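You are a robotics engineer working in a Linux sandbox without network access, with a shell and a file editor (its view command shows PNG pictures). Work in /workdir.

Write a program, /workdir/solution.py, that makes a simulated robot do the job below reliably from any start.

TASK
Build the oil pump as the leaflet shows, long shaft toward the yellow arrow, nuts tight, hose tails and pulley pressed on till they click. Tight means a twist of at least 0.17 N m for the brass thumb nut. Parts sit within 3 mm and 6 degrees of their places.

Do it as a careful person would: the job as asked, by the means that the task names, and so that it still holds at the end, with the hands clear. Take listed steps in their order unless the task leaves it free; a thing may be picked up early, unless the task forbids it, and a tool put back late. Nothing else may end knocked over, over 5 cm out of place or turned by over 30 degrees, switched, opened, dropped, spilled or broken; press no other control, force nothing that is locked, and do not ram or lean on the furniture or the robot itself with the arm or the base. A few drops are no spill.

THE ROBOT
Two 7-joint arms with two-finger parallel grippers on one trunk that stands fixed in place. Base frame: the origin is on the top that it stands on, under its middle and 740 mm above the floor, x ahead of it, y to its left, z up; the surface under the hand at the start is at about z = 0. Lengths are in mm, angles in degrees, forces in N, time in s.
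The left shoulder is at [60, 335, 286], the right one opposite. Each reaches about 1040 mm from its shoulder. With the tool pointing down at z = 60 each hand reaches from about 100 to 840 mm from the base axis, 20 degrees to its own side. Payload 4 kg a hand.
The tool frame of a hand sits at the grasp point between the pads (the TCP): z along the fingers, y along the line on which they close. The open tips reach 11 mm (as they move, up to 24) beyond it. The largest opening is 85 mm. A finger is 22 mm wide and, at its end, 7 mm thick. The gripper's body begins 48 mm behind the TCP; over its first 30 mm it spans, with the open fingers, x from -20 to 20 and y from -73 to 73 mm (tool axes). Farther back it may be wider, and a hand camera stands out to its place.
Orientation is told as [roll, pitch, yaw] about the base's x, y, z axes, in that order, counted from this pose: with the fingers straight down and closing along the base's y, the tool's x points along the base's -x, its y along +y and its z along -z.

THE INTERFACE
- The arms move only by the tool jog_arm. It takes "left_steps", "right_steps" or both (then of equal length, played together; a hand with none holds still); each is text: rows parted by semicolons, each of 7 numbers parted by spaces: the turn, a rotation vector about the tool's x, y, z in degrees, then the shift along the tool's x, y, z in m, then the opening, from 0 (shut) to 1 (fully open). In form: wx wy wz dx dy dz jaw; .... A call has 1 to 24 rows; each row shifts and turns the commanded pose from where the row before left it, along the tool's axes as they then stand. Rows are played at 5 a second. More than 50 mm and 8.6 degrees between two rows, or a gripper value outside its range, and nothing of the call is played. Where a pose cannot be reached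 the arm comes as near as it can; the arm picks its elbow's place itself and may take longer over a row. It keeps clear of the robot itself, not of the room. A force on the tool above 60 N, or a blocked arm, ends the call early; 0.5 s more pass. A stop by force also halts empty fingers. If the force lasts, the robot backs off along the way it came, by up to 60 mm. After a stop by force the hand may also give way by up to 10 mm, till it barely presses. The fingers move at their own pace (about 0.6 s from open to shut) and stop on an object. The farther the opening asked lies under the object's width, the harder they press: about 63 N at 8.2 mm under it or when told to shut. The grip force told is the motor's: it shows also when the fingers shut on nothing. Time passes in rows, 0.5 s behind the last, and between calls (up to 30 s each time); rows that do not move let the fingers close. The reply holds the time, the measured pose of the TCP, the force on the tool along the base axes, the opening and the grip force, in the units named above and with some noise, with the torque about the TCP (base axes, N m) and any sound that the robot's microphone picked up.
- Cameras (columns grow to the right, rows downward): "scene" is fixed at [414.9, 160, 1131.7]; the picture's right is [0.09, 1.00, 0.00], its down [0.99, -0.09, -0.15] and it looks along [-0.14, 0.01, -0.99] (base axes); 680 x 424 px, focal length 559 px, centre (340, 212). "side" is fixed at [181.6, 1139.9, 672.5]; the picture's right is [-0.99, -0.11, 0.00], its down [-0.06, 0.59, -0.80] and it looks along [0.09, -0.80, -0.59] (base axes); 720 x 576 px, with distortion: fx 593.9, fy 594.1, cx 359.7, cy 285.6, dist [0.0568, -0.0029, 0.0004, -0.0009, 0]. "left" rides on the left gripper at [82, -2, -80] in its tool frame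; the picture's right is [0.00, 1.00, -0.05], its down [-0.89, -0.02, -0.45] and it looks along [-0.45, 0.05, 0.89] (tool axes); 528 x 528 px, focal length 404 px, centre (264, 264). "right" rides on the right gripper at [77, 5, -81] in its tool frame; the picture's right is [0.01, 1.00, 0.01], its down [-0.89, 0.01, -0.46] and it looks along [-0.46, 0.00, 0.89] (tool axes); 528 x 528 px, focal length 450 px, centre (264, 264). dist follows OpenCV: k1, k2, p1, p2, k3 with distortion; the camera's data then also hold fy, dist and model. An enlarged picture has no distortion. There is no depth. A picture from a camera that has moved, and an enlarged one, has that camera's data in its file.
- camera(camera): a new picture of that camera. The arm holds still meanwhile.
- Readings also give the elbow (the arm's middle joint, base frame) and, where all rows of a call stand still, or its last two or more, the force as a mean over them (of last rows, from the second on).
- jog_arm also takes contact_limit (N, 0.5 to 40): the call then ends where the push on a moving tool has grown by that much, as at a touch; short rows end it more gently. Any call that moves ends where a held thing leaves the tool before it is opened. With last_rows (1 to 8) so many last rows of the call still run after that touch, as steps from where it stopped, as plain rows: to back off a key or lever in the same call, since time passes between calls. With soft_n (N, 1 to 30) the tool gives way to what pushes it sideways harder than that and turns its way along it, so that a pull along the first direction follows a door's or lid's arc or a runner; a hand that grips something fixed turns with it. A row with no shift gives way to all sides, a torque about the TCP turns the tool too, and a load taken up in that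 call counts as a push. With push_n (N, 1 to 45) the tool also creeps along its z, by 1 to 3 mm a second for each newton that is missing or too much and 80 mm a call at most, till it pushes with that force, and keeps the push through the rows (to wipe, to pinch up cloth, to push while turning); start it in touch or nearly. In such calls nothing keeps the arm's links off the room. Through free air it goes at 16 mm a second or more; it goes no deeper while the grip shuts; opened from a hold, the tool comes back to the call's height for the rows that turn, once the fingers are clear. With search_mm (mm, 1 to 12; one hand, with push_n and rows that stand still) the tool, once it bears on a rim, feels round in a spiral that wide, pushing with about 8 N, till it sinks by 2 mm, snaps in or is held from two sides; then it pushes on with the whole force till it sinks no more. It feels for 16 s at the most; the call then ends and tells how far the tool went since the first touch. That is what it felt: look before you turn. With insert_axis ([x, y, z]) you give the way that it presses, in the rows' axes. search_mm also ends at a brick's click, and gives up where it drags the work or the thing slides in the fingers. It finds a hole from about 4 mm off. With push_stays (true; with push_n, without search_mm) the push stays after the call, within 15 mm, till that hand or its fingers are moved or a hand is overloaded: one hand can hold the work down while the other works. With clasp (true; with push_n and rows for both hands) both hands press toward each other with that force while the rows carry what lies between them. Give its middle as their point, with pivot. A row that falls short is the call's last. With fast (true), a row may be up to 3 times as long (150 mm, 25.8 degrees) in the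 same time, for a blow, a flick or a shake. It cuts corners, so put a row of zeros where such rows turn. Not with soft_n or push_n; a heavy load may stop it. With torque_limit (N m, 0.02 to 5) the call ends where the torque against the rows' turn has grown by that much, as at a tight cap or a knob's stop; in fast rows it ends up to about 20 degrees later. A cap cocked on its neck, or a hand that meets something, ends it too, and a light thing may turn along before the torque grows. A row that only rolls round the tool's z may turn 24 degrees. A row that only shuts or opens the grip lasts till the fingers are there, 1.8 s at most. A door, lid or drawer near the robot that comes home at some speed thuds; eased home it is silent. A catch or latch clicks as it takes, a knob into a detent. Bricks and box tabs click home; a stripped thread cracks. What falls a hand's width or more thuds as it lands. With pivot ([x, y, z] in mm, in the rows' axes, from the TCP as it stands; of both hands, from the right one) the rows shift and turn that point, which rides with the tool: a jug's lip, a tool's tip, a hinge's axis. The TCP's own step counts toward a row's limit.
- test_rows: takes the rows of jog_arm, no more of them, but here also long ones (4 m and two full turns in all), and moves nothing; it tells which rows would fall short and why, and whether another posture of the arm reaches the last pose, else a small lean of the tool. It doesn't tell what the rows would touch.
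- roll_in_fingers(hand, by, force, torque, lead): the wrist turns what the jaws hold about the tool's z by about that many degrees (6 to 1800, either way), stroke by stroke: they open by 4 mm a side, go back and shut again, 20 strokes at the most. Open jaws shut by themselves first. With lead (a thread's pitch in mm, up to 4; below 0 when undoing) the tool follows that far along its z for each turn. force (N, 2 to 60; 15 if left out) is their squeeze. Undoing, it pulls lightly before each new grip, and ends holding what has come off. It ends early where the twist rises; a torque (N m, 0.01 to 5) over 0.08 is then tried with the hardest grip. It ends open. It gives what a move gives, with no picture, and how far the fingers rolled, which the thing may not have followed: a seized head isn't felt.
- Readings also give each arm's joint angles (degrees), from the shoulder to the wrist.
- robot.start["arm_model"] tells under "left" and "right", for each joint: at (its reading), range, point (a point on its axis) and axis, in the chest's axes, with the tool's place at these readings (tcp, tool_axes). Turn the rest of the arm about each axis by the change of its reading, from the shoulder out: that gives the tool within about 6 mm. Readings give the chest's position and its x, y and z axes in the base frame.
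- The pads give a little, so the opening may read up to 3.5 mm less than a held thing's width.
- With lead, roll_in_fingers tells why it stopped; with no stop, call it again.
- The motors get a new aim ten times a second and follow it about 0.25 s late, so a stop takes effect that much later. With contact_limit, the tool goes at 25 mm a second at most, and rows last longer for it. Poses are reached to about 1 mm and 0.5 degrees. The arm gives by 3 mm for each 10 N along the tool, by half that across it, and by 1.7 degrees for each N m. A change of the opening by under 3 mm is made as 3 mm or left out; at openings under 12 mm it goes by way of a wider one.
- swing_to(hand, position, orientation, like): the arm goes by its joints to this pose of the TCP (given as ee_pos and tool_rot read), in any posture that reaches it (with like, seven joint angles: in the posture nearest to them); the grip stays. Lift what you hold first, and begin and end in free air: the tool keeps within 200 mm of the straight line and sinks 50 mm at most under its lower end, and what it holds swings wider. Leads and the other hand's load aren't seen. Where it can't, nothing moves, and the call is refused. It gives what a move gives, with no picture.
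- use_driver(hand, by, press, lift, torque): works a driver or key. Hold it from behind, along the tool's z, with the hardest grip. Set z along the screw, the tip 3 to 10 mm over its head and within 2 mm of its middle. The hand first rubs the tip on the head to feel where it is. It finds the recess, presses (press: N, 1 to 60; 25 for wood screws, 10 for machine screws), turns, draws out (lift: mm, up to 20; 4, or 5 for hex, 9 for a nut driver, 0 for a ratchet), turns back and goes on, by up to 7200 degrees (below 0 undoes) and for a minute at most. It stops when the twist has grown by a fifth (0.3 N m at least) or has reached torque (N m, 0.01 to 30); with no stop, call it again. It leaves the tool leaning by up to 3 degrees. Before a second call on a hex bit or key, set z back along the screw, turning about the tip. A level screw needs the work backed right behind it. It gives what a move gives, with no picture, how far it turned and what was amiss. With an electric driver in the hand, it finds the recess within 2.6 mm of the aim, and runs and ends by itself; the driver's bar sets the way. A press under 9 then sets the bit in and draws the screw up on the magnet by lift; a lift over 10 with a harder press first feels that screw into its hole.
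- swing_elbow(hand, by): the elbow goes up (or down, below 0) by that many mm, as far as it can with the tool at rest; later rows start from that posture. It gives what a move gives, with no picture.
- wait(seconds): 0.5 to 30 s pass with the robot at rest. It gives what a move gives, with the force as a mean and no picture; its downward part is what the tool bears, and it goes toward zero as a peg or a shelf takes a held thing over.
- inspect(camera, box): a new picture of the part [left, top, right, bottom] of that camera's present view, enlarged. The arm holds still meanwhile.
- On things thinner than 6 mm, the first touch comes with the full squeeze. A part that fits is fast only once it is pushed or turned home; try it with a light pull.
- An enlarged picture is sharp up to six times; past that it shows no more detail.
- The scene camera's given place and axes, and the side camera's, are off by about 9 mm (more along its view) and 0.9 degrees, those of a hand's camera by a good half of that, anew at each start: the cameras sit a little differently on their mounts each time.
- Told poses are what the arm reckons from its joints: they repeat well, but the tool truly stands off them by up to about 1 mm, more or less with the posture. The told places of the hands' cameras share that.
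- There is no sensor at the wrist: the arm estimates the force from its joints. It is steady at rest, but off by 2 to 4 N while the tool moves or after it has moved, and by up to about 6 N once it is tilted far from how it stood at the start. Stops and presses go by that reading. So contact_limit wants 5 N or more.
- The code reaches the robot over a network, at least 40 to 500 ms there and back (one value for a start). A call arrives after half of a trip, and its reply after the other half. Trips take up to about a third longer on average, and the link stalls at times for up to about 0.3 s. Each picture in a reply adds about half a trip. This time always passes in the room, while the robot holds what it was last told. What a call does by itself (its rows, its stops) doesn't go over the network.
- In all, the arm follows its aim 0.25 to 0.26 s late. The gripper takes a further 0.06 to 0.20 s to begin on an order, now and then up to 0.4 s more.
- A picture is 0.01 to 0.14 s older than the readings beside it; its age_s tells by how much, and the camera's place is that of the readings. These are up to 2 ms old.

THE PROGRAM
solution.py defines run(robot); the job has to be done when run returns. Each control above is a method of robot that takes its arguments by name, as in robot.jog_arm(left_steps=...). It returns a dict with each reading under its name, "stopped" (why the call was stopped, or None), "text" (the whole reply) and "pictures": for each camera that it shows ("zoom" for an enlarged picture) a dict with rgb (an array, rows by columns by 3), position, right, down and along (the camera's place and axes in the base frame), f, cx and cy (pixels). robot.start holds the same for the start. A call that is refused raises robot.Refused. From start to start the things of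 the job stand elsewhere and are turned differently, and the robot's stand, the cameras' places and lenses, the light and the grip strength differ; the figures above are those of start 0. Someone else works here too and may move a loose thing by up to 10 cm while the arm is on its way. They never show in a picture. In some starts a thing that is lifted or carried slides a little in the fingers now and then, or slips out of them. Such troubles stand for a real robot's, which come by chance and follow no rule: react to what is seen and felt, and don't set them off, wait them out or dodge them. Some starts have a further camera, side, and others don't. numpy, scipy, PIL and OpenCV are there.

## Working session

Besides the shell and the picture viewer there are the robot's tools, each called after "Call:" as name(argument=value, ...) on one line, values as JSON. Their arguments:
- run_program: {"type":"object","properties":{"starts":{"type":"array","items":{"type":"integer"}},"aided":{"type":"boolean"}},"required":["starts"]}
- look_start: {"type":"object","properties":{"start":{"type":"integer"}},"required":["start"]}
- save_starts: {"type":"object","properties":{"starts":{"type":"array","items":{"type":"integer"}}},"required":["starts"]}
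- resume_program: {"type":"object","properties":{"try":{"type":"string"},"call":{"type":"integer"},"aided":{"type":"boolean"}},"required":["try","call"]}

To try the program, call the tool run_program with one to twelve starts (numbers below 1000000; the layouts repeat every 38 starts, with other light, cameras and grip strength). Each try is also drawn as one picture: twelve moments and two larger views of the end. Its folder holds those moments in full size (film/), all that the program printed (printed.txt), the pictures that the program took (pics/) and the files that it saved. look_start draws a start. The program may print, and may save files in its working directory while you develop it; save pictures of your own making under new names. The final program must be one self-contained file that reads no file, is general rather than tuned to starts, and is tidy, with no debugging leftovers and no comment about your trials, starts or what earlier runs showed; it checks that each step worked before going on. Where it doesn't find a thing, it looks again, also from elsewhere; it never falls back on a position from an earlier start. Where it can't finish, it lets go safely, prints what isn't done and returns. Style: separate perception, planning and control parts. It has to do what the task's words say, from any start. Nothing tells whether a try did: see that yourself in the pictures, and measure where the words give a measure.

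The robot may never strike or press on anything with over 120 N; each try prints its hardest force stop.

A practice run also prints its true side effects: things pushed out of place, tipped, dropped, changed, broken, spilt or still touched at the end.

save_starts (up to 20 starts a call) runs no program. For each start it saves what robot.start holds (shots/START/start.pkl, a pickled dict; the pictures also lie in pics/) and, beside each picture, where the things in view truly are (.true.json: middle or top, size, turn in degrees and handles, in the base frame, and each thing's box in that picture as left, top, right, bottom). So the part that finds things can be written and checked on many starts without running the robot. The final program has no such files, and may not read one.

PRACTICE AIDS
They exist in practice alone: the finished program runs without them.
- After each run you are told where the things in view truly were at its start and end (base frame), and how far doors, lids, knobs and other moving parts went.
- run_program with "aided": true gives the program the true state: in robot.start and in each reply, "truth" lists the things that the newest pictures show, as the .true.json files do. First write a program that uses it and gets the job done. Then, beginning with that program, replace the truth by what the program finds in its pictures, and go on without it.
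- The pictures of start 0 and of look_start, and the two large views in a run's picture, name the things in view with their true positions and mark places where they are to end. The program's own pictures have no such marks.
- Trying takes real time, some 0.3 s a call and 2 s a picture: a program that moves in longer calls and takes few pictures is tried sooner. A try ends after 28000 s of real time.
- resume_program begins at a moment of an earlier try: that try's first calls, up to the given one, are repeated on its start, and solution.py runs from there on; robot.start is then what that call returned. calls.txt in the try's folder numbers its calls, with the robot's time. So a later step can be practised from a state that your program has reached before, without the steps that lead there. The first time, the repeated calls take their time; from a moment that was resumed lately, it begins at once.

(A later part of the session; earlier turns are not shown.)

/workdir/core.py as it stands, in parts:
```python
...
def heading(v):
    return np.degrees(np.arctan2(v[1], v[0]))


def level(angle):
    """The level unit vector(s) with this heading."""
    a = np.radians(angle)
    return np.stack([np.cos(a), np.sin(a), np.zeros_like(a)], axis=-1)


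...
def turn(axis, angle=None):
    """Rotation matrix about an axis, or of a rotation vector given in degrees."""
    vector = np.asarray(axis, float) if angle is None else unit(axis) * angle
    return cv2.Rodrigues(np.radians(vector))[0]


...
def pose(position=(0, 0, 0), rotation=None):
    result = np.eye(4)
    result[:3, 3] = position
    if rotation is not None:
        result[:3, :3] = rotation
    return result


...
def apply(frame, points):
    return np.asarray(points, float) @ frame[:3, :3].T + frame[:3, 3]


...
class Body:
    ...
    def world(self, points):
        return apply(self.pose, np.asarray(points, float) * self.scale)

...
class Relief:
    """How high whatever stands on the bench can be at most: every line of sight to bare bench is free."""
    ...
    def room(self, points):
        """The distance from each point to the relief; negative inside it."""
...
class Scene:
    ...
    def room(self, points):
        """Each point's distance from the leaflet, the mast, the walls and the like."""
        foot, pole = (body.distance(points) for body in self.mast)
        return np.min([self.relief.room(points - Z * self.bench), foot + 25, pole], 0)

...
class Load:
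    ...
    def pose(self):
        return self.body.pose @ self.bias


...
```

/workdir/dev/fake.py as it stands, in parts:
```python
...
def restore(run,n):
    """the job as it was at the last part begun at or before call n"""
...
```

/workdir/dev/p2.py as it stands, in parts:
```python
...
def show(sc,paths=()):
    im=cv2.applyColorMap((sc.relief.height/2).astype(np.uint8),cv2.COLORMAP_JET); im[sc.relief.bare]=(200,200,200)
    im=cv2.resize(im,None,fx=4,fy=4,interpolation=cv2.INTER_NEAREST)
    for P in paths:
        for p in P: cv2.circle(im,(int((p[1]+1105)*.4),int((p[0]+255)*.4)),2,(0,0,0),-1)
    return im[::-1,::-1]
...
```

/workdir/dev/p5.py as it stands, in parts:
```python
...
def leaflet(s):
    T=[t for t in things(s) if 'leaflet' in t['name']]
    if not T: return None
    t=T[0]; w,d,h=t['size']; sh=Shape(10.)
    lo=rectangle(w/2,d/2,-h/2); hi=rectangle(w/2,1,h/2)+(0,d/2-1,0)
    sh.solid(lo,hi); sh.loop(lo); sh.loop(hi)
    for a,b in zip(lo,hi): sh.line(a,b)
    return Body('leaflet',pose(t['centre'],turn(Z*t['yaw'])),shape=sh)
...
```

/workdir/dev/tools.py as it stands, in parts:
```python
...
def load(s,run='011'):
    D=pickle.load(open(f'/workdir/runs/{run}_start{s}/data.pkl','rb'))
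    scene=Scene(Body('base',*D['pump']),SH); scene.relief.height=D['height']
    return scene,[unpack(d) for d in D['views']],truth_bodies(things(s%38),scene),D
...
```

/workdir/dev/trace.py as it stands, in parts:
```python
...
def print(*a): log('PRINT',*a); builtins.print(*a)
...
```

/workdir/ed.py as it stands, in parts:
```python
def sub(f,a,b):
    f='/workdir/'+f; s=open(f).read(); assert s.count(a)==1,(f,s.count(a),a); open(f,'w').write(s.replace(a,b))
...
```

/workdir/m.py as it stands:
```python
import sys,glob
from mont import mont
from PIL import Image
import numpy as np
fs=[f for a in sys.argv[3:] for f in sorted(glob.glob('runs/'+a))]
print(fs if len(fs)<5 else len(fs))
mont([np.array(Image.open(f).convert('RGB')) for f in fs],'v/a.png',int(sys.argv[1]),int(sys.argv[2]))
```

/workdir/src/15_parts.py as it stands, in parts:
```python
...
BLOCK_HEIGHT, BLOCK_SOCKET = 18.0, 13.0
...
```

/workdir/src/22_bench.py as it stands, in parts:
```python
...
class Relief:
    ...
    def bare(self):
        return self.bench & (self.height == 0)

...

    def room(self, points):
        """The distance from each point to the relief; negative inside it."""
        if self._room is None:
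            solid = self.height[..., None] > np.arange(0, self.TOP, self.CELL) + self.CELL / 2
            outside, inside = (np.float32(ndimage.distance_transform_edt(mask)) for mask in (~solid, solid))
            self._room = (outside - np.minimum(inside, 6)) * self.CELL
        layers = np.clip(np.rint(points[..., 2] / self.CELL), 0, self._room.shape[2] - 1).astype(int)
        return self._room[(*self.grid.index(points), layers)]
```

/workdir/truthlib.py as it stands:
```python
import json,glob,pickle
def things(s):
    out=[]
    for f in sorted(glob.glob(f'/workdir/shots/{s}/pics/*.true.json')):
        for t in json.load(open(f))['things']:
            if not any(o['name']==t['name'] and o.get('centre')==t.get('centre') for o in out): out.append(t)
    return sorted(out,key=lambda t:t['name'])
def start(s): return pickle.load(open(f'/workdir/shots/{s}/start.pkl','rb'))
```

```bash
cd /workdir; cat /tmp/bash_jobs.1000/1c60d590476d/rc; pgrep -fa p7.py; cat /tmp/a.txt /tmp/b.txt; grep -n squeeze src/*.py
```

```text
  53 bush lD c 41 t14 o14 cr 8 sq10 true 92 36 83 h146 126 2s | lD c 41 t14 o14 cr 8 sq 0 true 99 38 80 h146 127 2s
  53 long rD c 13 t 0 o14 cr 0 sq15 true 99 81 99 h146 142 1s | rD c 14 t 0 o14 cr 0 sq 0 true 99 79 99 h146 142 1s
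  53 shor lD c 14 t 0 o14 cr 0 sq 0 true 99 88 99 h146 171 0s | lD c 14 t 0 o14 cr 0 sq 0 true 99 88 99 h146 171 1s
  53 hose li c190 t13 o14 cr17 sq35 true 94 29 74 h372 147 8s | li c197 t26 o14 cr 7 sq 0 true 99 30 68 h147 147 8s
  53 pull rD c 22 t 0 o14 cr 0 sq 0 true 99 58 94 h147 139 1s | rD c 22 t 0 o14 cr 0 sq 0 true 99 58 94 h147 139 1s
  54 bush lD c 40 t14 o14 cr 7 sq 0 true 99 43 84 h142 121 2s | lD c 40 t14 o14 cr 7 sq 0 true 99 43 84 h142 121 2s
  54 shor lD c 30 t15 o13 cr 0 sq 0 true 99 68 99 h142 165 2s | lD c 30 t15 o13 cr 0 sq 0 true 99 68 99 h142 165 1s
  54 cove rD c 21 t 0 o14 cr 0 sq 0 true 99 57 99 h142 138 0s | rD c 21 t 0 o14 cr 0 sq 0 true 99 57 99 h217 138 0s
  54 nut  rD c 38 t 0 o14 cr 0 sq 0 true 99 99 99 h142 140 2s | rD c 38 t 0 o14 cr 0 sq 0 true 99 99 99 h142 140 2s
  54 nut  ri c414 t29 o13 cr 0 sq 0 true 99 99 39 h142 296 20s | ri c432 t29 o13 cr 0 sq 0 true 99 99 39 h142 296 21s
  55 bush rD c 21 t 0 o14 cr 0 sq 0 true 99 84 99 h144 125 4s | rD c 21 t 0 o14 cr 0 sq 0 true 99 84 99 h144 125 4s
  55 shor lD c 14 t 0 o14 cr 0 sq 0 true 99 99 99 h152 173 1s | lD c 14 t 0 o14 cr 0 sq 0 true 99 99 99 h152 173 1s
  55 nut  rD c 18 t 0 o13 cr 0 sq 0 true 99 85 99 h144 146 2s | rD c 18 t 0 o13 cr 0 sq 0 true 99 85 99 h144 146 2s
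  55 nut  rD c 22 t 0 o13 cr 0 sq 0 true 99 99 99 h144 146 1s | rD c 22 t 0 o13 cr 0 sq 0 true 99 99 99 h144 146 1s
  55 nut  rD c 25 t 0 o13 cr 0 sq 0 true 97 44 85 h144 146 1s | rD c 25 t 0 o13 cr 0 sq 0 true 97 44 85 h144 146 1s
  55 pull rD c 15 t 0 o14 cr 0 sq 0 true 72 48 62 h161 139 1s | rD c 15 t 0 o14 cr 0 sq 0 true 72 48 62 h161 139 1s
  58 bush lD c 26 t 0 o14 cr 7 sq 5 true 99 49 93 h148 129 2s | lD c 28 t 0 o14 cr 7 sq 5 true 99 49 93 h298 129 2s
  58 case lD c 15 t 0 o14 cr 0 sq 0 true 99 82 99 h148 126 0s | lD c 15 t 0 o14 cr 0 sq 0 true 99 82 99 h148 126 0s
  58 nut  rD c 18 t 0 o13 cr 0 sq 0 true 80 37 71 h148 150 1s | rD c 18 t 0 o13 cr 0 sq 0 true 80 37 71 h148 150 1s
  58 hose lD c119 t36 o14 cr 0 sq 0 true 99 99 99 h148 170 3s | lD c119 t36 o14 cr 0 sq 0 true 99 99 99 h148 170 3s
  59 bush rD c 20 t 0 o14 cr 0 sq 5 true 64 46 63 h146 129 1s | rD c 20 t 0 o14 cr 0 sq 0 true 59 47 56 h146 129 1s
  59 case rD c 16 t 0 o14 cr 0 sq 5 true 99 60 99 h146 126 0s | rD c 18 t 0 o14 cr 0 sq 5 true 99 60 99 h221 126 0s
  59 long rD c 13 t 0 o14 cr 0 sq10 true 99 57 97 h146 146 1s | rD c 13 t 0 o14 cr 0 sq 0 true 99 60 99 h146 146 1s
  59 nut  lD c 15 t 0 o14 cr 0 sq 0 true 99 99 99 h146 151 1s | lD c 15 t 0 o14 cr 0 sq 0 true 99 99 99 h146 151 1s
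  59 hose li c108 t 8 o13 cr 0 sq 0 true 98 59 91 h146 146 10s | li c108 t 8 o13 cr 0 sq 0 true 98 59 91 h146 146 11s
  59 pull rD c 16 t 0 o14 cr 0 sq15 true 99 51 90 h148 144 1s | rD c 20 t 0 o14 cr 0 sq 0 true 99 64 99 h148 144 1s
  60 bush lD c 19 t 0 o13 cr 0 sq 2 true 99 56 99 h150 129 1s | lD c 20 t 0 o13 cr 0 sq 2 true 99 56 99 h150 129 1s
  60 case rD c 15 t 0 o13 cr 0 sq 0 true 99 99 99 h150 127 0s | rD c 15 t 0 o13 cr 0 sq 0 true 99 99 99 h150 127 0s
  60 long rD c 16 t 0 o14 cr 0 sq 0 true 99 99 99 h150 146 1s | rD c 16 t 0 o14 cr 0 sq 0 true 99 99 99 h150 146 1s
  60 cove lD c 17 t 0 o14 cr 0 sq 0 true 57 35 55 h150 148 0s | lD c 17 t 0 o14 cr 0 sq 0 true 57 35 55 h150 148 0s
  60 nut  lD c 14 t 0 o14 cr 0 sq 0 true 99 91 99 h150 150 4s | lD c 14 t 0 o14 cr 0 sq 0 true 99 91 99 h150 150 4s
  60 nut  lD c 70 t 0 o14 cr26 sq53 true 85 32 73 h150 150 3s | lD c 91 t 0 o14 cr26 sq15 true 88 36 78 h150 150 3s
  61 bush lD c 25 t 0 o14 cr 0 sq 0 true 99 84 99 h148 127 1s | lD c 25 t 0 o14 cr 0 sq 0 true 99 84 99 h148 127 1s
  61 case rD c 17 t 0 o13 cr 0 sq 0 true 99 99 99 h148 124 0s | rD c 17 t 0 o13 cr 0 sq 0 true 99 99 99 h148 124 0s
  61 shor rD c 19 t 0 o14 cr 0 sq 0 true 99 99 99 h148 173 1s | rD c 19 t 0 o14 cr 0 sq 0 true 99 99 99 h148 173 1s
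  61 nut  lD c 14 t 0 o14 cr 0 sq 0 true 99 94 99 h148 148 1s | lD c 14 t 0 o14 cr 0 sq 0 true 99 94 99 h148 148 1s
  61 hose lD c119 t35 o14 cr 0 sq 0 true 99 99 99 h148 171 4s | lD c119 t35 o14 cr 0 sq 0 true 99 99 99 h148 171 4s
  61 pull rD c 16 t 0 o14 cr 0 sq 0 true 68 61 69 h163 141 0s | rD c 16 t 0 o14 cr 0 sq 0 true 68 61 69 h163 141 0s
  64 bush rD c 24 t 0 o13 cr 0 sq 0 true 99 99 99 h140 119 1s | rD c 24 t 0 o13 cr 0 sq 0 true 99 99 99 h140 119 1s
  64 long rD c 15 t 0 o14 cr 2 sq35 true 99 48 87 h215 136 1s | rD c 16 t 0 o14 cr 2 sq 2 true 99 58 99 h140 136 1s
  64 shor rD c 14 t 0 o14 cr 0 sq 0 true 99 73 99 h140 165 0s | rD c 14 t 0 o14 cr 0 sq 0 true 99 73 99 h140 165 0s
  64 cove lD c 20 t 0 o14 cr 5 sq35 true 14  8 14 h140 363 0s | lD c 37 t 0 o14 cr 0 sq 5 true 40 23 31 h140 363 0s
  64 nut  rD c 20 t 0 o14 cr 0 sq 0 true 99 99 99 h140 140 2s | rD c 20 t 0 o14 cr 0 sq 0 true 99 99 99 h140 140 2s
  64 hose lD c173 t36 o14 cr30 sq35 true 88 69 99 h141 161 6s | li c110 t 6 o14 cr 0 sq 0 true 99 85 86 h141 141 5s
  66 bush rD c 33 t 0 o14 cr 0 sq 0 true 99 71 99 h144 124 1s | rD c 33 t 0 o14 cr 0 sq 0 true 99 71 99 h144 124 1s
  66 case rD c 17 t 0 o14 cr 0 sq 0 true 99 97 99 h144 121 0s | rD c 17 t 0 o14 cr 0 sq 0 true 99 97 99 h144 121 0s
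  66 nut  rD c 20 t 0 o13 cr 0 sq 0 true 99 74 99 h144 145 1s | rD c 20 t 0 o13 cr 0 sq 0 true 99 74 99 h219 145 1s
  66 hose li c131 t 8 o14 cr 4 sq 0 true 99 49 59 h144 144 9s | li c132 t 8 o14 cr 4 sq 0 true 99 49 59 h144 144 10s
  66 hose li c142 t 8 o14 cr17 sq15 true 97 36 59 h296 146 6s | li c147 t23 o14 cr 7 sq 2 true 99 39 56 h146 146 7s
1028 bush lD c 53 t15 o14 cr14 sq15 true 96 38 82 h141 121 2s | rD c 53 t30 o14 cr 0 sq 0 true 99 42 85 h141 122 2s
1028 long lD c 15 t 0 o14 cr 0 sq 0 true 99 99 99 h141 137 1s | lD c 15 t 0 o14 cr 0 sq 0 true 99 99 99 h141 137 1s
1028 nut  rD c 16 t 0 o14 cr 0 sq 0 true 99 65 99 h141 141 2s | rD c 16 t 0 o14 cr 0 sq 0 true 99 65 99 h141 141 2s
1028 pull rD c 16 t 0 o14 cr 0 sq10 true 99 47 88 h217 134 0s | rD c 16 t 0 o14 cr 0 sq 0 true 99 47 86 h217 134 0s
1031 long lD c 15 t 0 o14 cr 0 sq 0 true 99 86 99 h147 145 1s | lD c 15 t 0 o14 cr 0 sq 0 true 99 86 99 h147 145 1s
1031 shor rD c 22 t 0 o14 cr 8 sq10 true 99 73 99 h148 176 1s | rD c 23 t 0 o14 cr 8 sq 2 true 99 72 99 h148 176 1s
1031 nut  lD c 15 t 0 o14 cr 0 sq 0 true 61 99 99 h148 150 2s | lD c 15 t 0 o14 cr 0 sq 0 true 61 99 99 h148 150 2s
1031 hose rD c 89 t51 o13 cr 1 sq 0 true 99 31 74 h148 166 1s | rD c 89 t51 o13 cr 1 sq 0 true 99 31 74 h148 166 1s
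1031 hose ri c147 t10 o13 cr 0 sq 0 true 99 76 39 h149 224 3s | ri c147 t10 o13 cr 0 sq 0 true 99 76 56 h149 299 3s
1031 pull rD c 29 t15 o14 cr 0 sq 0 true 99 40 81 h172 145 1s | rD c 29 t15 o14 cr 0 sq 0 true 99 40 81 h172 145 1s
1057 bush lD c 25 t 0 o14 cr 0 sq 0 true 99 65 99 h146 122 1s | lD c 25 t 0 o14 cr 0 sq 0 true 99 65 99 h146 122 1s
1057 shor lD c 24 t 0 o13 cr 0 sq 0 true 99 99 99 h146 167 1s | lD c 24 t 0 o13 cr 0 sq 0 true 99 99 99 h146 167 1s
1057 cove lD c 26 t 0 o14 cr 0 sq 0 true 99 67 99 h146 140 0s | lD c 26 t 0 o14 cr 0 sq 0 true 99 67 99 h146 140 0s
1057 nut  rD c 31 t 0 o14 cr 0 sq 0 true 99 54 98 h146 142 1s | rD c 31 t 0 o14 cr 0 sq 0 true 99 54 99 h146 292 2s
1057 nut  rD c 36 t 0 o14 cr 4 sq 5 true 99 56 99 h146 142 1s | rD c 38 t 0 o14 cr 4 sq 5 true 99 56 99 h146 142 1s
1057 hose ri c119 t 6 o14 cr 0 sq 0 true 99 87 94 h146 371 8s | ri c119 t 6 o14 cr 0 sq 0 true 99 87 94 h146 371 8s
1057 hose li c180 t24 o14 cr17 sq53 true 99 29 72 h147 147 6s | li c183 t 9 o14 cr 7 sq 0 true 99 48 80 h147 147 6s
1057 pull rD c 50 t14 o14 cr 6 sq 0 true 99 38 79 h147 138 1s | rD c 50 t14 o14 cr 6 sq 0 true 99 38 79 h147 138 1s
1059 bush rD c 27 t 0 o13 cr 0 sq 0 true 99 98 99 h146 124 1s | rD c 27 t 0 o13 cr 0 sq 0 true 99 98 99 h146 124 1s
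1059 shor lD c 15 t 0 o14 cr 0 sq 0 true 99 99 99 h146 170 1s | lD c 15 t 0 o14 cr 0 sq 0 true 99 99 99 h146 170 1s
1256 bush lD c 38 t14 o14 cr 0 sq 0 true 99 46 86 h141 122 2s | lD c 38 t14 o14 cr 0 sq 0 true 99 46 86 h141 122 2s
1256 long lD c 14 t 0 o14 cr 0 sq 0 true 99 99 99 h141 136 1s | lD c 14 t 0 o14 cr 0 sq 0 true 99 99 99 h141 136 1s
1256 nut  rD c 16 t 0 o13 cr 0 sq 0 true 99 70 99 h141 141 2s | rD c 16 t 0 o13 cr 0 sq 0 true 99 70 99 h141 141 2s
1256 pull rD c 16 t 0 o14 cr 0 sq 0 true 99 49 93 h142 134 0s | rD c 16 t 0 o14 cr 0 sq 0 true 99 49 93 h142 134 1s
1259 long lD c 15 t 0 o14 cr 0 sq 0 true 99 87 99 h148 146 1s | lD c 15 t 0 o14 cr 0 sq 0 true 99 87 99 h148 146 1s
1259 shor rD c 14 t 0 o14 cr 0 sq 0 true 99 73 99 h148 176 1s | rD c 14 t 0 o14 cr 0 sq 0 true 99 73 99 h148 176 1s
1259 nut  lD c 15 t 0 o14 cr 0 sq 0 true 83 99 99 h148 150 2s | lD c 15 t 0 o14 cr 0 sq 0 true 83 99 99 h148 150 2s
1259 hose rD c 96 t35 o14 cr 7 sq15 true 99 33 78 h148 319 1s | rD c112 t35 o14 cr 7 sq15 true 99 33 78 h148 319 1s
1259 hose ri c153 t10 o14 cr 0 sq 0 true 99 77 48 h314 224 4s | ri c153 t10 o14 cr 0 sq 0 true 99 77 48 h314 299 3s
1259 pull rD c 20 t 0 o14 cr 6 sq10 true 80 28 72 h223 142 1s | rD c 21 t 0 o14 cr 6 sq 0 true 88 35 78 h223 142 1s
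1265 bush rD c 20 t 0 o13 cr 0 sq 0 true 99 69 99 h141 119 2s | rD c 20 t 0 o13 cr 0 sq 0 true 99 69 99 h141 119 2s
1265 case lD c 16 t 0 o13 cr 0 sq 0 true 99 64 99 h141 116 0s | lD c 16 t 0 o13 cr 0 sq 0 true 99 64 99 h141 116 0s
1265 long lD c 13 t 0 o14 cr 0 sq 0 true 99 80 99 h141 135 1s | lD c 13 t 0 o14 cr 0 sq 0 true 99 80 99 h141 135 1s
1265 nut  rD c 14 t 0 o13 cr 0 sq 0 true 99 99 99 h141 139 1s | rD c 14 t 0 o13 cr 0 sq 0 true 99 99 99 h141 139 1s
1265 hose lD c102 t36 o14 cr 0 sq 0 true 85 66 99 h141 159 3s | lD c102 t36 o14 cr 0 sq 0 true 85 66 99 h141 159 3s
1265 hose ri c188 t 8 o14 cr 0 sq 0 true 99 75 78 h143 143 10s | ri c189 t 8 o14 cr 0 sq 0 true 99 75 78 h143 143 10s
1270 bush rD c 21 t 0 o13 cr 0 sq 2 true 92 40 85 h142 120 1s | rD c 21 t 0 o13 cr 0 sq 2 true 92 40 85 h142 120 1s
1270 shor lD c 33 t15 o14 cr 5 sq 2 true 99 64 99 h142 166 2s | lD c 33 t15 o14 cr 5 sq 0 true 99 64 99 h142 166 2s
1270 cove rD c 19 t 0 o14 cr 0 sq 0 true 99 56 96 h142 138 0s | rD c 19 t 0 o14 cr 0 sq 0 true 99 56 96 h217 138 0s
1270 hose ri c129 t 6 o14 cr 0 sq 0 true 99 68 76 h142 142 7s | ri c129 t 6 o14 cr 0 sq 0 true 99 68 76 h142 142 6s
1270 pull rD c 27 t 0 o14 cr 0 sq 0 true 99 84 99 h154 133 1s | rD c 27 t 0 o14 cr 0 sq 0 true 99 84 99 h154 133 1s
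1272 bush rD c 55 t30 o13 cr 1 sq 0 true 99 38 78 h141 120 1s | rD c 55 t30 o13 cr 1 sq 0 true 99 38 78 h141 120 1s
1272 shor rD c 14 t 0 o14 cr 0 sq 0 true 99 99 99 h141 164 1s | rD c 14 t 0 o14 cr 0 sq 0 true 99 99 99 h141 164 1s
1272 cove rD c 27 t 0 o14 cr 0 sq 0 true 89 74 82 h141 138 0s | rD c 27 t 0 o14 cr 0 sq 0 true 89 74 82 h141 138 0s
1272 nut  rD c 14 t 0 o13 cr 0 sq 0 true 99 72 99 h141 140 1s | rD c 14 t 0 o13 cr 0 sq 0 true 99 72 99 h141 140 1s
1272 hose ri c214 t24 o14 cr14 sq 0 true 99 27 68 h143 143 12s | ri c214 t24 o14 cr14 sq 0 true 99 27 68 h143 143 10s
1278 bush rD c 20 t 0 o14 cr 0 sq 0 true 99 91 99 h142 108 1s | rD c 20 t 0 o14 cr 0 sq 0 true 99 91 99 h142 108 1s
1278 cove rD c 32 t 0 o13 cr 0 sq 0 true 99 98 99 h143 140 0s | rD c 32 t 0 o13 cr 0 sq 0 true 99 98 99 h143 140 0s
1278 nut  lD c 24 t 0 o14 cr 0 sq 0 true  4  4  4 h142 217 2s | lD c 24 t 0 o14 cr 0 sq 0 true  4  4  4 h142 292 2s
1278 nut  lD c 15 t 0 o14 cr 0 sq 0 true 64 35 62 h142 142 1s | lD c 15 t 0 o14 cr 0 sq 0 true 64 35 62 h142 142 1s
1278 hose li c118 t 5 o14 cr 0 sq 0 true 99 92 57 h142 142 7s | li c118 t 5 o14 cr 0 sq 0 true 99 92 57 h142 142 8s
1278 hose ri c117 t 5 o14 cr 0 sq 0 true 99 71 73 h144 144 3s | ri c121 t 5 o14 cr 0 sq 0 true 99 71 99 h144 144 4s
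1278 pull rD c 16 t 0 o14 cr 0 sq 0 true 99 53 96 h144 135 1s | rD c 16 t 0 o14 cr 0 sq 0 true 99 53 96 h144 135 1s
1285 bush lD c 25 t 0 o13 cr 0 sq 0 true 99 71 99 h146 122 1s | lD c 25 t 0 o13 cr 0 sq 0 true 99 71 99 h146 122 1s
1285 shor lD c 25 t 0 o13 cr 0 sq 0 true 99 99 99 h147 167 1s | lD c 25 t 0 o13 cr 0 sq 0 true 99 99 99 h147 167 1s
1285 cove lD c 21 t 0 o13 cr 0 sq 0 true 99 68 99 h146 141 0s | lD c 21 t 0 o13 cr 0 sq 0 true 99 68 99 h146 141 0s
1285 nut  rD c 31 t 0 o14 cr 0 sq 0 true 99 58 99 h146 218 2s | rD c 31 t 0 o14 cr 0 sq 0 true 99 58 99 h146 218 2s
1285 nut  rD c 33 t 0 o14 cr 0 sq 5 true 99 57 99 h146 142 1s | rD c 35 t 0 o14 cr 0 sq 0 true 99 58 99 h146 142 1s
1285 hose ri c130 t 8 o13 cr 0 sq10 true 92 73 93 h146 221 10s | ri c132 t 8 o13 cr 0 sq 0 true 92 73 93 h146 221 10s
1285 hose li c174 t24 o13 cr17 sq45 true 99 31 73 h146 146 7s | li c181 t 9 o14 cr 7 sq 0 true 99 50 92 h146 146 7s
1285 pull rD c 52 t14 o14 cr 7 sq 0 true 99 39 79 h146 136 1s | rD c 52 t14 o14 cr 7 sq 0 true 99 39 79 h146 136 1s
1288 bush lD c 38 t15 o14 cr 7 sq15 true 99 41 86 h291 125 1s | lD c 40 t15 o14 cr 7 sq 0 true 99 43 86 h291 125 1s
1288 bush lD c 54 t30 o14 cr 0 sq 0 true 99 73 99 h141 124 1s | lD c 54 t30 o14 cr 0 sq 0 true 99 73 99 h141 124 1s
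1288 long rD c 13 t 0 o14 cr 0 sq 2 true 99 86 99 h142 142 1s | rD c 13 t 0 o14 cr 0 sq 0 true 99 85 99 h142 142 1s
1288 nut  rD c 15 t 0 o13 cr 0 sq 0 true 94 50 84 h141 145 2s | rD c 15 t 0 o13 cr 0 sq 0 true 94 50 84 h141 145 2s
1288 nut  rD c 42 t 0 o13 cr 0 sq 0 true 99 99 99 h141 145 1s | rD c 42 t 0 o13 cr 0 sq 0 true 99 99 99 h141 145 1s
1288 nut  rD c 51 t 0 o13 cr19 sq39 true 48 22 42 h142 146 0s | rD c 54 t 0 o13 cr19 sq 5 true 49 20 42 h142 146 0s
1288 hose ri c122 t 9 o14 cr 7 sq15 true 99 50 95 h142 142 5s | ri c143 t 9 o14 cr 7 sq15 true 99 50 95 h142 142 8s
1288 pull lD c 38 t14 o14 cr 7 sq 5 true 98 34 75 h142 140 2s | lD c 40 t14 o14 cr 7 sq 5 true 98 34 75 h142 140 2s
1524 bush lD c 20 t 0 o14 cr 0 sq 0 true 99 66 99 h149 129 1s | lD c 20 t 0 o14 cr 0 sq 0 true 99 66 99 h149 129 1s
1524 bush lD c 37 t 0 o14 cr14 sq15 true 90 37 80 h149 128 1s | rD c 38 t15 o14 cr 4 sq 0 true 99 41 83 h149 130 1s
1524 cove lD c 15 t 0 o14 cr 0 sq 7 true 56 39 52 h150 148 0s | lD c 20 t 0 o14 cr 0 sq 7 true 56 39 52 h150 148 0s
1524 nut  rD c 15 t 0 o14 cr 0 sq 0 true 99 59 99 h149 150 1s | rD c 15 t 0 o14 cr 0 sq 0 true 99 59 99 h224 150 1s
1524 hose ri c128 t 5 o14 cr 1 sq35 true 99 46 86 h149 149 7s | li c135 t 5 o14 cr 0 sq 0 true 99 99 86 h149 149 8s
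1524 pull lD c 15 t 0 o14 cr 0 sq 0 true 93 41 86 h151 143 1s | lD c 15 t 0 o14 cr 0 sq 0 true 93 41 86 h151 143 1s
1535 bush rD c 45 t14 o14 cr10 sq 0 true 99 37 80 h146 126 2s | rD c 45 t14 o14 cr10 sq 0 true 99 37 80 h146 126 2s
1535 long rD c 13 t 0 o13 cr 0 sq 0 true 99 73 99 h146 141 1s | rD c 13 t 0 o13 cr 0 sq 0 true 99 73 99 h146 141 1s
1535 shor lD c 15 t 0 o13 cr 0 sq 0 true 99 89 99 h146 171 1s | lD c 15 t 0 o13 cr 0 sq 0 true 99 89 99 h146 171 1s
1535 hose li c192 t13 o14 cr17 sq35 true 95 29 74 h147 147 9s | li c207 t26 o14 cr11 sq 0 true 99 31 54 h147 147 7s
1535 pull rD c 21 t 0 o14 cr 0 sq 0 true 99 51 95 h148 140 1s | rD c 21 t 0 o14 cr 0 sq 0 true 99 51 93 h148 140 1s
1537 bush rD c 22 t 0 o13 cr 0 sq 0 true 99 90 99 h143 124 4s | rD c 22 t 0 o13 cr 0 sq 0 true 99 90 99 h143 124 3s
1537 shor lD c 14 t 0 o14 cr 0 sq 0 true 99 99 99 h144 171 1s | lD c 14 t 0 o14 cr 0 sq 0 true 99 99 99 h144 171 1s
1537 nut  rD c 18 t 0 o14 cr 0 sq 0 true 99 87 99 h144 145 1s | rD c 18 t 0 o14 cr 0 sq 0 true 99 87 99 h144 145 1s
1537 nut  rD c 21 t 0 o14 cr 0 sq 0 true 99 99 99 h144 146 1s | rD c 21 t 0 o14 cr 0 sq 0 true 99 99 99 h144 146 1s
1537 nut  rD c 26 t 0 o14 cr 0 sq 0 true 99 53 92 h144 146 1s | rD c 26 t 0 o14 cr 0 sq 0 true 99 53 92 h144 146 1s
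1537 pull rD c 15 t 0 o14 cr 0 sq 0 true 71 48 62 h163 139 0s | rD c 15 t 0 o14 cr 0 sq 0 true 71 48 62 h163 139 0s
1539 cove lD c 21 t 0 o14 cr 0 sq 0 true 91 70 83 h143 138 0s | lD c 21 t 0 o14 cr 0 sq 0 true 91 70 83 h143 138 0s
1539 nut  lD c 20 t 0 o14 cr 0 sq 0 true 99 83 99 h143 140 3s | lD c 20 t 0 o14 cr 0 sq 0 true 99 83 99 h143 140 3s
1539 nut  rD c 67 t 0 o14 cr14 sq15 true 93 40 84 h143 140 1s | rD c 84 t 0 o14 cr14 sq10 true 97 44 87 h143 140 2s
1539 pull rD c 29 t15 o14 cr 1 sq 2 true 93 37 81 h143 134 1s | rD c 30 t15 o14 cr 1 sq 2 true 93 37 81 h143 134 1s
1540 bush lD c 23 t 0 o13 cr 4 sq 5 true 99 47 92 h148 116 2s | lD c 25 t 0 o13 cr 4 sq 0 true 98 45 90 h148 116 2s
1540 case lD c 15 t 0 o14 cr 0 sq 0 true 99 82 99 h148 113 0s | lD c 15 t 0 o14 cr 0 sq 0 true 99 82 99 h148 113 0s
1540 nut  rD c 18 t 0 o14 cr 0 sq 0 true 81 39 73 h148 150 1s | rD c 18 t 0 o14 cr 0 sq 0 true 81 39 73 h148 150 1s
1540 hose lD c119 t36 o14 cr 0 sq 0 true 99 99 99 h148 170 3s | lD c119 t36 o14 cr 0 sq 0 true 99 99 99 h148 170 3s
1542 bush lD c 19 t 0 o13 cr 0 sq15 true 99 57 99 h150 130 1s | lD c 20 t 0 o13 cr 0 sq 0 true 99 57 99 h150 130 1s
1542 case rD c 15 t 0 o13 cr 0 sq 0 true 99 99 99 h149 126 0s | rD c 15 t 0 o13 cr 0 sq 0 true 99 99 99 h149 126 0s
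1542 long rD c 16 t 0 o14 cr 0 sq 0 true 99 99 99 h149 146 1s | rD c 16 t 0 o14 cr 0 sq 0 true 99 99 99 h149 146 1s
1542 cove lD c 17 t 0 o14 cr 0 sq 0 true 57 35 55 h150 148 0s | lD c 17 t 0 o14 cr 0 sq 0 true 57 35 55 h150 148 0s
1542 nut  lD c 14 t 0 o14 cr 0 sq 0 true 99 92 99 h150 151 3s | lD c 14 t 0 o14 cr 0 sq 0 true 99 92 99 h150 151 3s
src/50_plan.py:94:    def squeeze(self, tool):
src/50_plan.py:127:            lacks = np.array([(scene.crowding(kinematics, joints), 1.5 * scene.squeeze(tool),
src/50_plan.py:328:    return crowding / 3 + crowding ** 2 / 15 + scene.squeeze(tool) ** 2 / 12cat: /tmp/bash_jobs.1000/1c60d590476d/rc: No such file or directory
```

```bash
kill -- -$(cat /tmp/bash_jobs.1000/1c60d590476d/pid); cd /workdir/dev; export OMP_NUM_THREADS=1
(timeout 200 python3 p7.py 029_start1190 029_start1203 | grep -v "sq 0 true.*|" > /tmp/a.txt 2>&1 &)
cat > p8.py <<'E'
from p5 import *
from p2 import show
ims=[]
for run,n in [(a.split(':')[0],int(a.split(':')[1])) for a in sys.argv[1:]]:
    s=int(run.split('start')[1]); c=restore(run,n); sc=c.scene; L=leaflet(s)
    P=L.world(L.shape.surface); room=sc.relief.room(P-Z*sc.bench)
    print(run,L.pose[:3,3],heading(L.pose[:,0]),'outside the relief by',room.max(),P[room.argmax()].round())
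    ims.append(show(sc,[P])[:,200:700])
cv2.imwrite('/workdir/v/a.png',cv2.resize(np.hstack(ims),None,fx=1.5,fy=1.5))
E
python3 p8.py 031_start1278:354; ls ../runs/031_start1278/ | grep -E "watch|^d35"; cd ..; cp v/a.png v/b.png; python3 m.py 4 400 '031_start1278/d0[0-9]*_watch.jpg' '031_start1278/d35*.jpg'
```

```text
031_start1278 [598.  49. 125.] -85.0 outside the relief by 70.71068 [676. 267.  86.]
d055_watch.jpg
d064_watch.jpg
d074_watch.jpg
d081_watch.jpg
d088_watch.jpg
d097_watch.jpg
d106_watch.jpg
d113_watch.jpg
d122_watch.jpg
d259_watch.jpg
d284_watch.jpg
d291_watch.jpg
d350_askew.jpg
d350_cover_seat.jpg
d350_pump.jpg
d355_nut_loose.jpg
d359_nut_held.jpg
k055_watch.pkl
k064_watch.pkl
k074_watch.pkl
k081_watch.pkl
k088_watch.pkl
k097_watch.pkl
k106_watch.pkl
k113_watch.pkl
k122_watch.pkl
k259_watch.pkl
k284_watch.pkl
k291_watch.pkl
11
```

View /workdir/v/b.png

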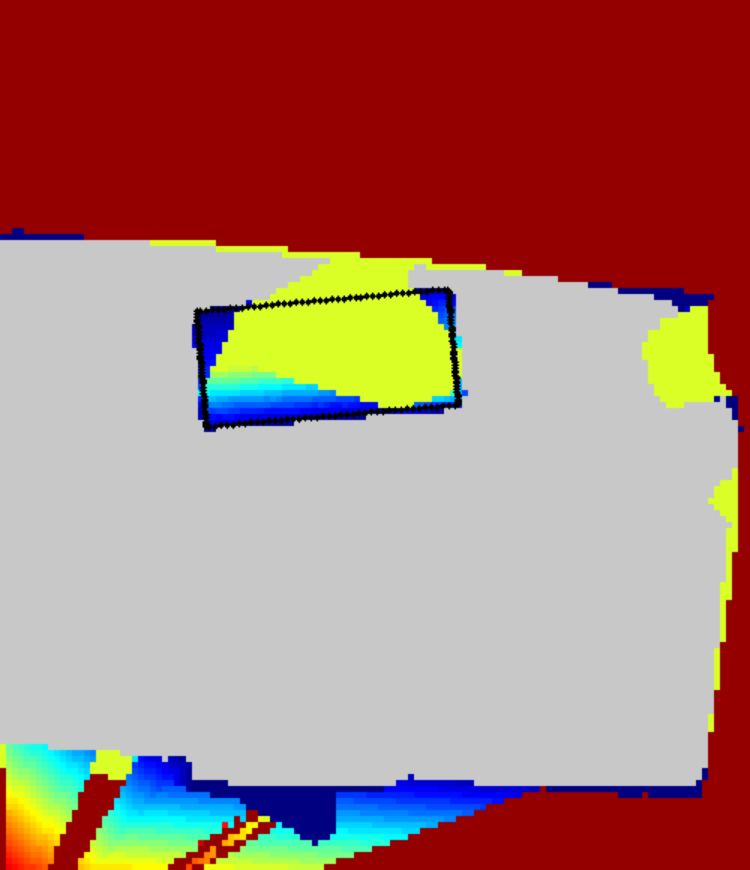

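View /workdir/v/a.png

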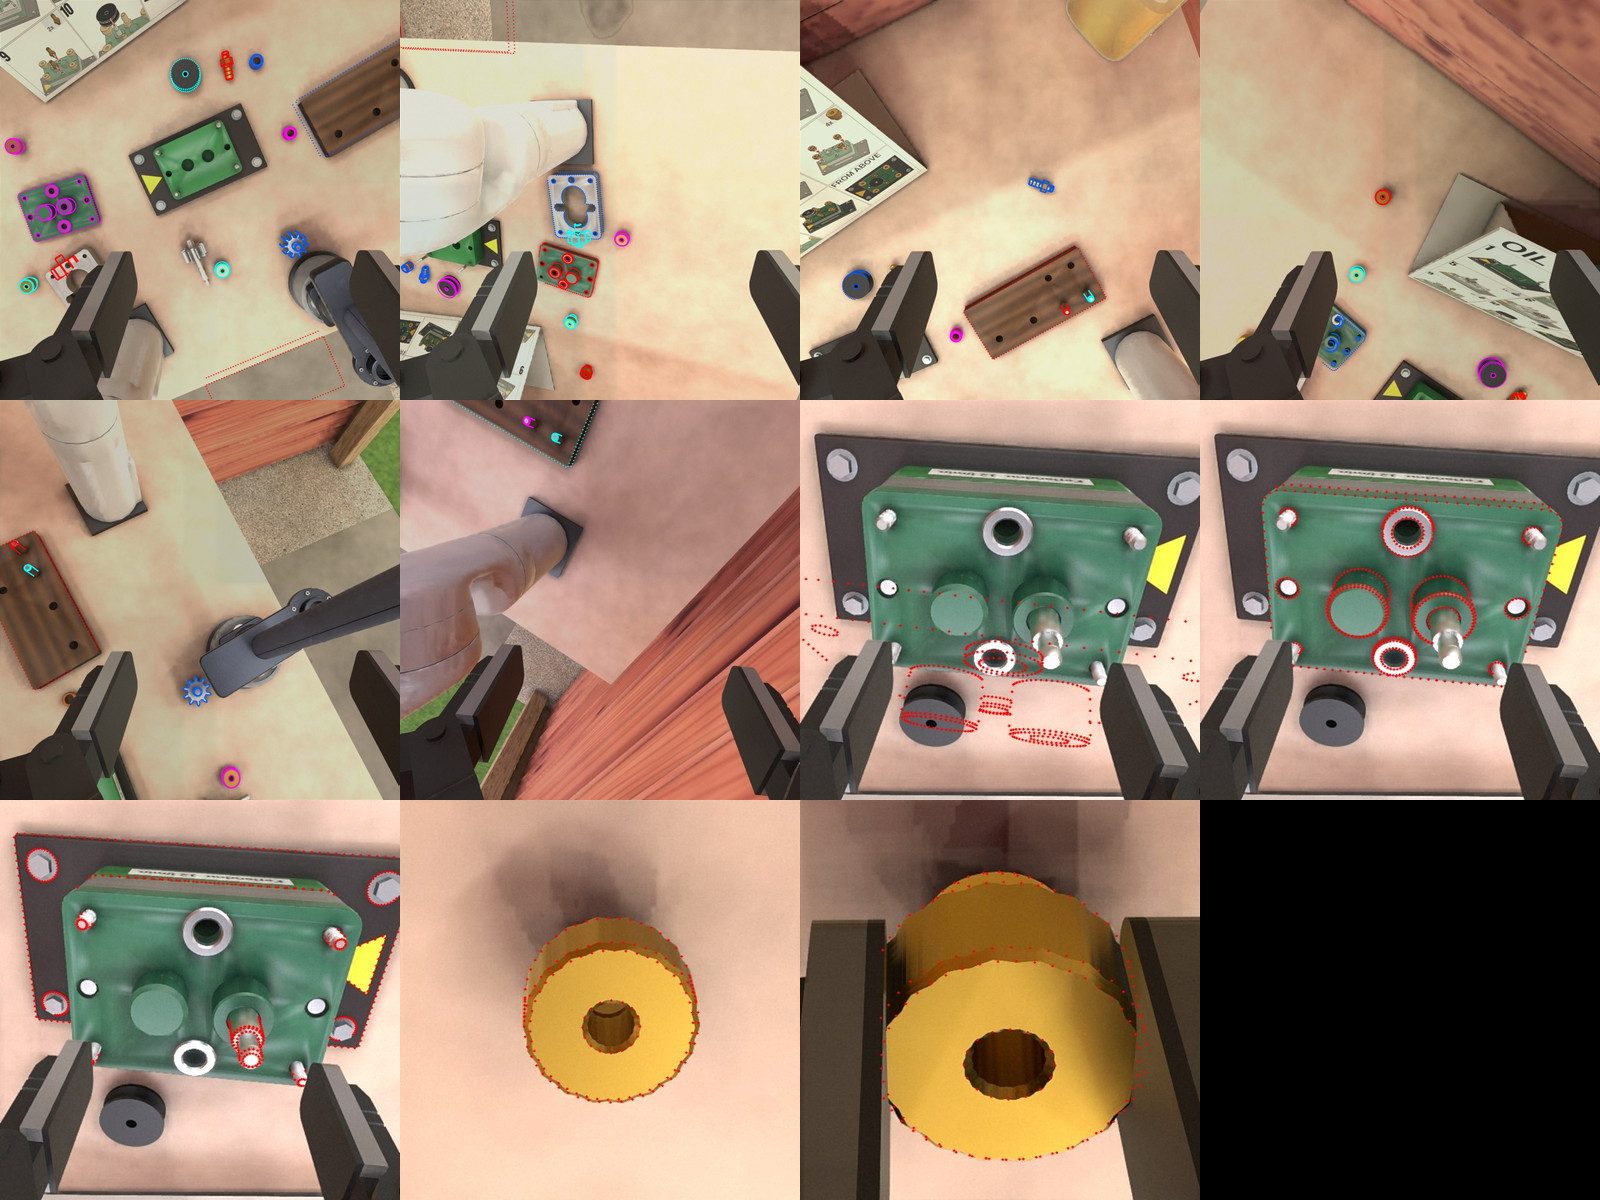

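```bash
cd /workdir/dev; export OMP_NUM_THREADS=1; cat /tmp/a.txt; cat > p9.py <<'E'
from p5 import *
print(sorted({round(heading(leaflet(int(d.split('/')[-1])).pose[:,0])) for d in glob.glob('/workdir/shots/*') if leaflet(int(d.split('/')[-1]))}))
def sheet(s):
    t=[t for t in things(s) if 'leaflet' in t['name']][0]; w,d,h=t['size']; u,v=np.meshgrid(np.linspace(-.5,.5,41),np.linspace(-.5,.5,31))
    return apply(pose(t['centre'],turn(Z*t['yaw'])),np.column_stack([u.ravel()*w,v.ravel()*d,v.ravel()*h])),t['foot_top_z'][0]
def cases():
    for d in sorted(sum([glob.glob(f'/workdir/runs/{a}_*') for a in '024 025 027 029 031 032'.split()],[])):
        s=int(d.split('start')[1]); S=sorted(glob.glob(d+'/s[0-9]*.pkl'),key=num)
        if S and leaflet(s): x=pickle.load(open(S[-1],'rb')); yield s,x['height'].astype(float),x['bench']
    for s in (2044,2048): yield s,*pickle.load(open(f'/tmp/r{s}.pkl','rb'))
if __name__=='__main__':
    o=[]
    for s,H,Bn in cases():
        R=Relief(np.zeros(3)); R.height=H; R.bench=Bn; P,z=sheet(s); r=R.room(P-Z*z); o.append((s,round(float(r.max())),round(P[r.argmax(),2])))
    print(o)
E
python3 p9.py
```

```text
[-108, -104, -102, -98, -97, -95, -94, -92, -91, -88, -87, -86, -85, -84, -83, -81, -80, -78, -69, -36, -9, 2]
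[(53, 14, 145), (54, 61, 252), (55, 80, 269), (58, 10, -2), (59, 10, -3), (60, 32, 262), (61, 20, 214), (64, 20, 247), (66, 10, 128), (1028, 10, -9), (1031, 50, 271), (1057, 20, 254), (1059, 45, 248), (1060, 10, 72), (1144, 10, 0), (1158, 37, 246), (1159, 45, 231), (1178, 28, 249), (1181, 20, 255), (1185, 50, 202), (1186, 10, -8), (1187, 94, 228), (1190, 42, 266), (1191, -10, -1), (1194, 57, 252), (1203, 20, 237), (1256, 67, 239), (1259, 10, 158), (1265, 10, -8), (1270, 30, 131), (1272, 10, -8), (1278, 71, 258), (1285, 10, -4), (1288, 10, 72), (1524, 32, 282), (1535, 51, 186), (1537, 33, 259), (1539, 20, 231), (1540, 40, 272), (1542, 41, 262), (1543, 10, -2), (2044, 10, -9), (2048, 36, 243)]
```

```bash
cd /workdir; export OMP_NUM_THREADS=1; grep -n "class Grid" -A22 src/*.py; python3 - <<'E'
from truthlib import *
import numpy as np
o={}
for d in glob.glob('/workdir/shots/*'):
    s=int(d.split('/')[-1])
    for t in things(s):
        if 'leaflet' in t['name']: o.setdefault(s%38,set()).add((*map(int,t['size']),))
print(sorted(o.items()))
E
sed -n 1,12p src/15_parts.py
```

```text
src/20_view.py:119:class Grid:
src/20_view.py-120-    """Square cells over the part of the base plane that the arms can reach."""
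src/20_view.py-121-
src/20_view.py-122-    def __init__(self, cell):
src/20_view.py-123-        self.cell = cell
src/20_view.py-124-        self.corner = np.array([-250.0, -1100.0])
src/20_view.py-125-        x, y = np.arange(-250, 1200, cell), np.arange(-1100, 1100, cell)
src/20_view.py-126-        self.xy = np.stack(np.meshgrid(x, y, indexing="ij"), -1).astype(float)
src/20_view.py-127-        self.shape = self.xy.shape[:2]
src/20_view.py-128-
src/20_view.py-129-    def points(self, z):
src/20_view.py-130-        return np.concatenate([self.xy, np.full(self.shape + (1,), float(z))], -1)
src/20_view.py-131-
src/20_view.py-132-    def index(self, points):
src/20_view.py-133-        cells = np.rint((np.asarray(points)[..., :2] - self.corner) / self.cell).astype(int)
src/20_view.py-134-        return np.clip(cells[..., 0], 0, self.shape[0] - 1), np.clip(cells[..., 1], 0, self.shape[1] - 1)
src/20_view.py-135-
src/20_view.py-136-
src/20_view.py-137-def is_green(rgb):
src/20_view.py-138-    r, g, b = np.moveaxis(np.asarray(rgb, np.float32), -1, 0)
src/20_view.py-139-    return (g > 1.18 * r + 4) & (g > 0.92 * b)
src/20_view.py-140-
src/20_view.py-141-
[(0, {(408, 187, 258)}), (2, {(421, 193, 266)}), (3, {(447, 205, 282)}), (4, {(449, 206, 283)}), (5, {(446, 205, 282)}), (7, {(452, 207, 285)}), (8, {(448, 205, 283)}), (9, {(445, 204, 281)}), (11, {(412, 189, 260)}), (12, {(434, 199, 274)}), (13, {(393, 180, 248)}), (15, {(393, 180, 248)}), (16, {(409, 188, 259)}), (17, {(450, 207, 284)}), (18, {(402, 184, 254)}), (19, {(390, 179, 247)}), (20, {(433, 199, 274)}), (21, {(400, 183, 253)}), (22, {(417, 191, 263)}), (23, {(409, 188, 259)}), (24, {(421, 193, 266)}), (25, {(406, 186, 257)}), (26, {(421, 193, 266)}), (28, {(451, 207, 285)}), (29, {(429, 197, 271)}), (30, {(406, 186,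 256)}), (31, {(408, 187, 258)}), (32, {(396, 181, 250)}), (33, {(397, 182, 251)}), (34, {(425, 195, 269)}), (35, {(451, 207, 285)}), (36, {(447, 205, 283)}), (37, {(394, 181, 249)})]
# The pump's frame: origin in the middle of the base's top face, x toward the yellow arrow.
# A loose part's frame: origin in the middle of its underside, z up as it sits in the pump.
SHAFTS = ((18, 0), (-18, 0))
DOWELS = ((52, 0), (-52, 0))
STUDS = ((50, 34), (-50, -34), (50, -34), (-50, 34))
PORTS = ((0, 32), (0, -32))
BASE_HEIGHT, PLATE_HEIGHT, STUD_TOP = 33.0, 6.0, 41.0
CASE_TOP, COVER_TOP, PORT_TOP = 20.0, 30.0, 33.0
GEARS, TOOTH_PITCH = ("long gear", "short gear"), 36.0
BLOCK_HEIGHT, BLOCK_SOCKET = 18.0, 13.0
```

```bash
cd /workdir; export OMP_NUM_THREADS=1; python3 - <<'E'
from ed import *
sub('src/15_parts.py','''BLOCK_HEIGHT, BLOCK_SOCKET = 18.0, 13.0
''','''BLOCK_HEIGHT, BLOCK_SOCKET = 18.0, 13.0
LEAFLET_WIDTH, LEAFLET_DEPTH, LEAFLET_HEIGHT = 420.0, 192.0, 265.0        # on its stand
''')
sub('src/22_bench.py','''    def room(self, points):
        """The distance from each point to the relief; negative inside it."""
        if self._room is None:
            solid = self.height[..., None] > np.arange(0, self.TOP, self.CELL) + self.CELL / 2
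''','''    def leaflet(self):
        """The height of the leaflet, found by its foot.  It leans back, so that lines of sight pass under it."""
        def beyond_foot(offsets, yaw):
            return (abs(offsets @ turn(Z * yaw)[:2, :2]) - (LEAFLET_DEPTH / 2, LEAFLET_WIDTH / 2)).max(-1)

        window, yaws = np.moveaxis(np.mgrid[-28:29, -28:29], 0, -1) * self.CELL, range(0, 180, 3)
        patterns = [np.where(beyond < 0, -1.0, beyond < 40) for beyond in (beyond_foot(window, yaw) for yaw in yaws)]
        matches = np.array([cv2.filter2D(self.bare.astype(np.float32), -1, pattern) for pattern in patterns])
        best, *cell = np.unravel_index(matches.argmax(), matches.shape)
        middle, back = self.grid.xy[tuple(cell)], level(yaws[best])[:2]
        depth = (self.grid.xy - middle) @ back * np.sign(middle @ back) / LEAFLET_DEPTH + 0.5
        return LEAFLET_HEIGHT * depth * (beyond_foot(self.grid.xy - middle, yaws[best]) < 25) * ~self.bare

    def room(self, points):
        """The distance from each point to the relief; negative inside it."""
        if self._room is None:
            height = np.maximum(self.height, self.leaflet())
            solid = height[..., None] > np.arange(0, self.TOP, self.CELL) + self.CELL / 2
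''')
E
python3 build.py; cd dev; cat > p10.py <<'E'
from p9 import *
from p2 import show
ims=[];o=[]
class S: pass
for s,H,Bn in cases():
    R=Relief(np.zeros(3)); R.height=H; R.bench=Bn; P,z=sheet(s); t=time.time(); Lf=R.leaflet(); t=time.time()-t; r=R.room(P-Z*z); o.append((s,round(float(r.max())),round(P[r.argmax(),2]),int((Lf>H+15).sum())))
    sc=S(); sc.relief=R; R.height=np.maximum(Lf,1.0*(H>0)); c=P.mean(0); im=show(sc,[P[[0,40,-1,-41]]]); u,v=int(880-(c[1]+1105)*.4),int(580-(c[0]+255)*.4)
    im=im[v-100:v+100,u-110:u+110].copy(); cv2.putText(im,str(s),(2,195),0,.5,(0,0,0)); ims.append(im)
print(o,t); ims+=[0*ims[0]]*(-len(ims)%8)
cv2.imwrite('/workdir/v/a.png',np.vstack([np.hstack(ims[k:k+8]) for k in range(0,len(ims),8)]))
E
python3 p10.py
```

```text
[-108, -104, -102, -98, -97, -95, -94, -92, -91, -88, -87, -86, -85, -84, -83, -81, -80, -78, -69, -36, -9, 2]
[(53, 10, -4, 30), (54, 10, -8, 51), (55, 22, 183, 227), (58, 10, -2, 9), (59, 10, -3, 3), (60, 14, 0, 23), (61, 10, -2, 76), (64, -10, -10, 11), (66, 10, 128, 2), (1028, 10, -9, 13), (1031, 14, 280, 40), (1057, 14, -4, 20), (1059, 10, -4, 158), (1060, -10, -8, 11), (1144, 10, 0, 27), (1158, 10, -8, 66), (1159, 22, 240, 48), (1178, 10, 0, 15), (1181, 14, -8, 9), (1185, 20, 278, 108), (1186, 10, -8, 1), (1187, 77, 246, 62), (1190, 14, 239, 90), (1191, -10, -1, 6), (1194, 10, -8, 45), (1203, 10, -2, 21), (1256, 24, 257, 86), (1259, -10, -2, 15), (1265, 10, -8, 9), (1270, -10, -8, 90), (1272, 10, -8, 9), (1278, 17, 258, 87), (1285, 10, -4, 18), (1288, 10, 72, 21), (1524, 10, 0, 26), (1535, 14, 161, 128), (1537, 33, 259, 0), (1539, 10, -8, 34), (1540, 10, -2, 50), (1542, 10, 0, 29), (1543, 10, -2, 7), (2044, 10, -9, 0), (2048, 10, -8, 45)] 0.10178852081298828
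```

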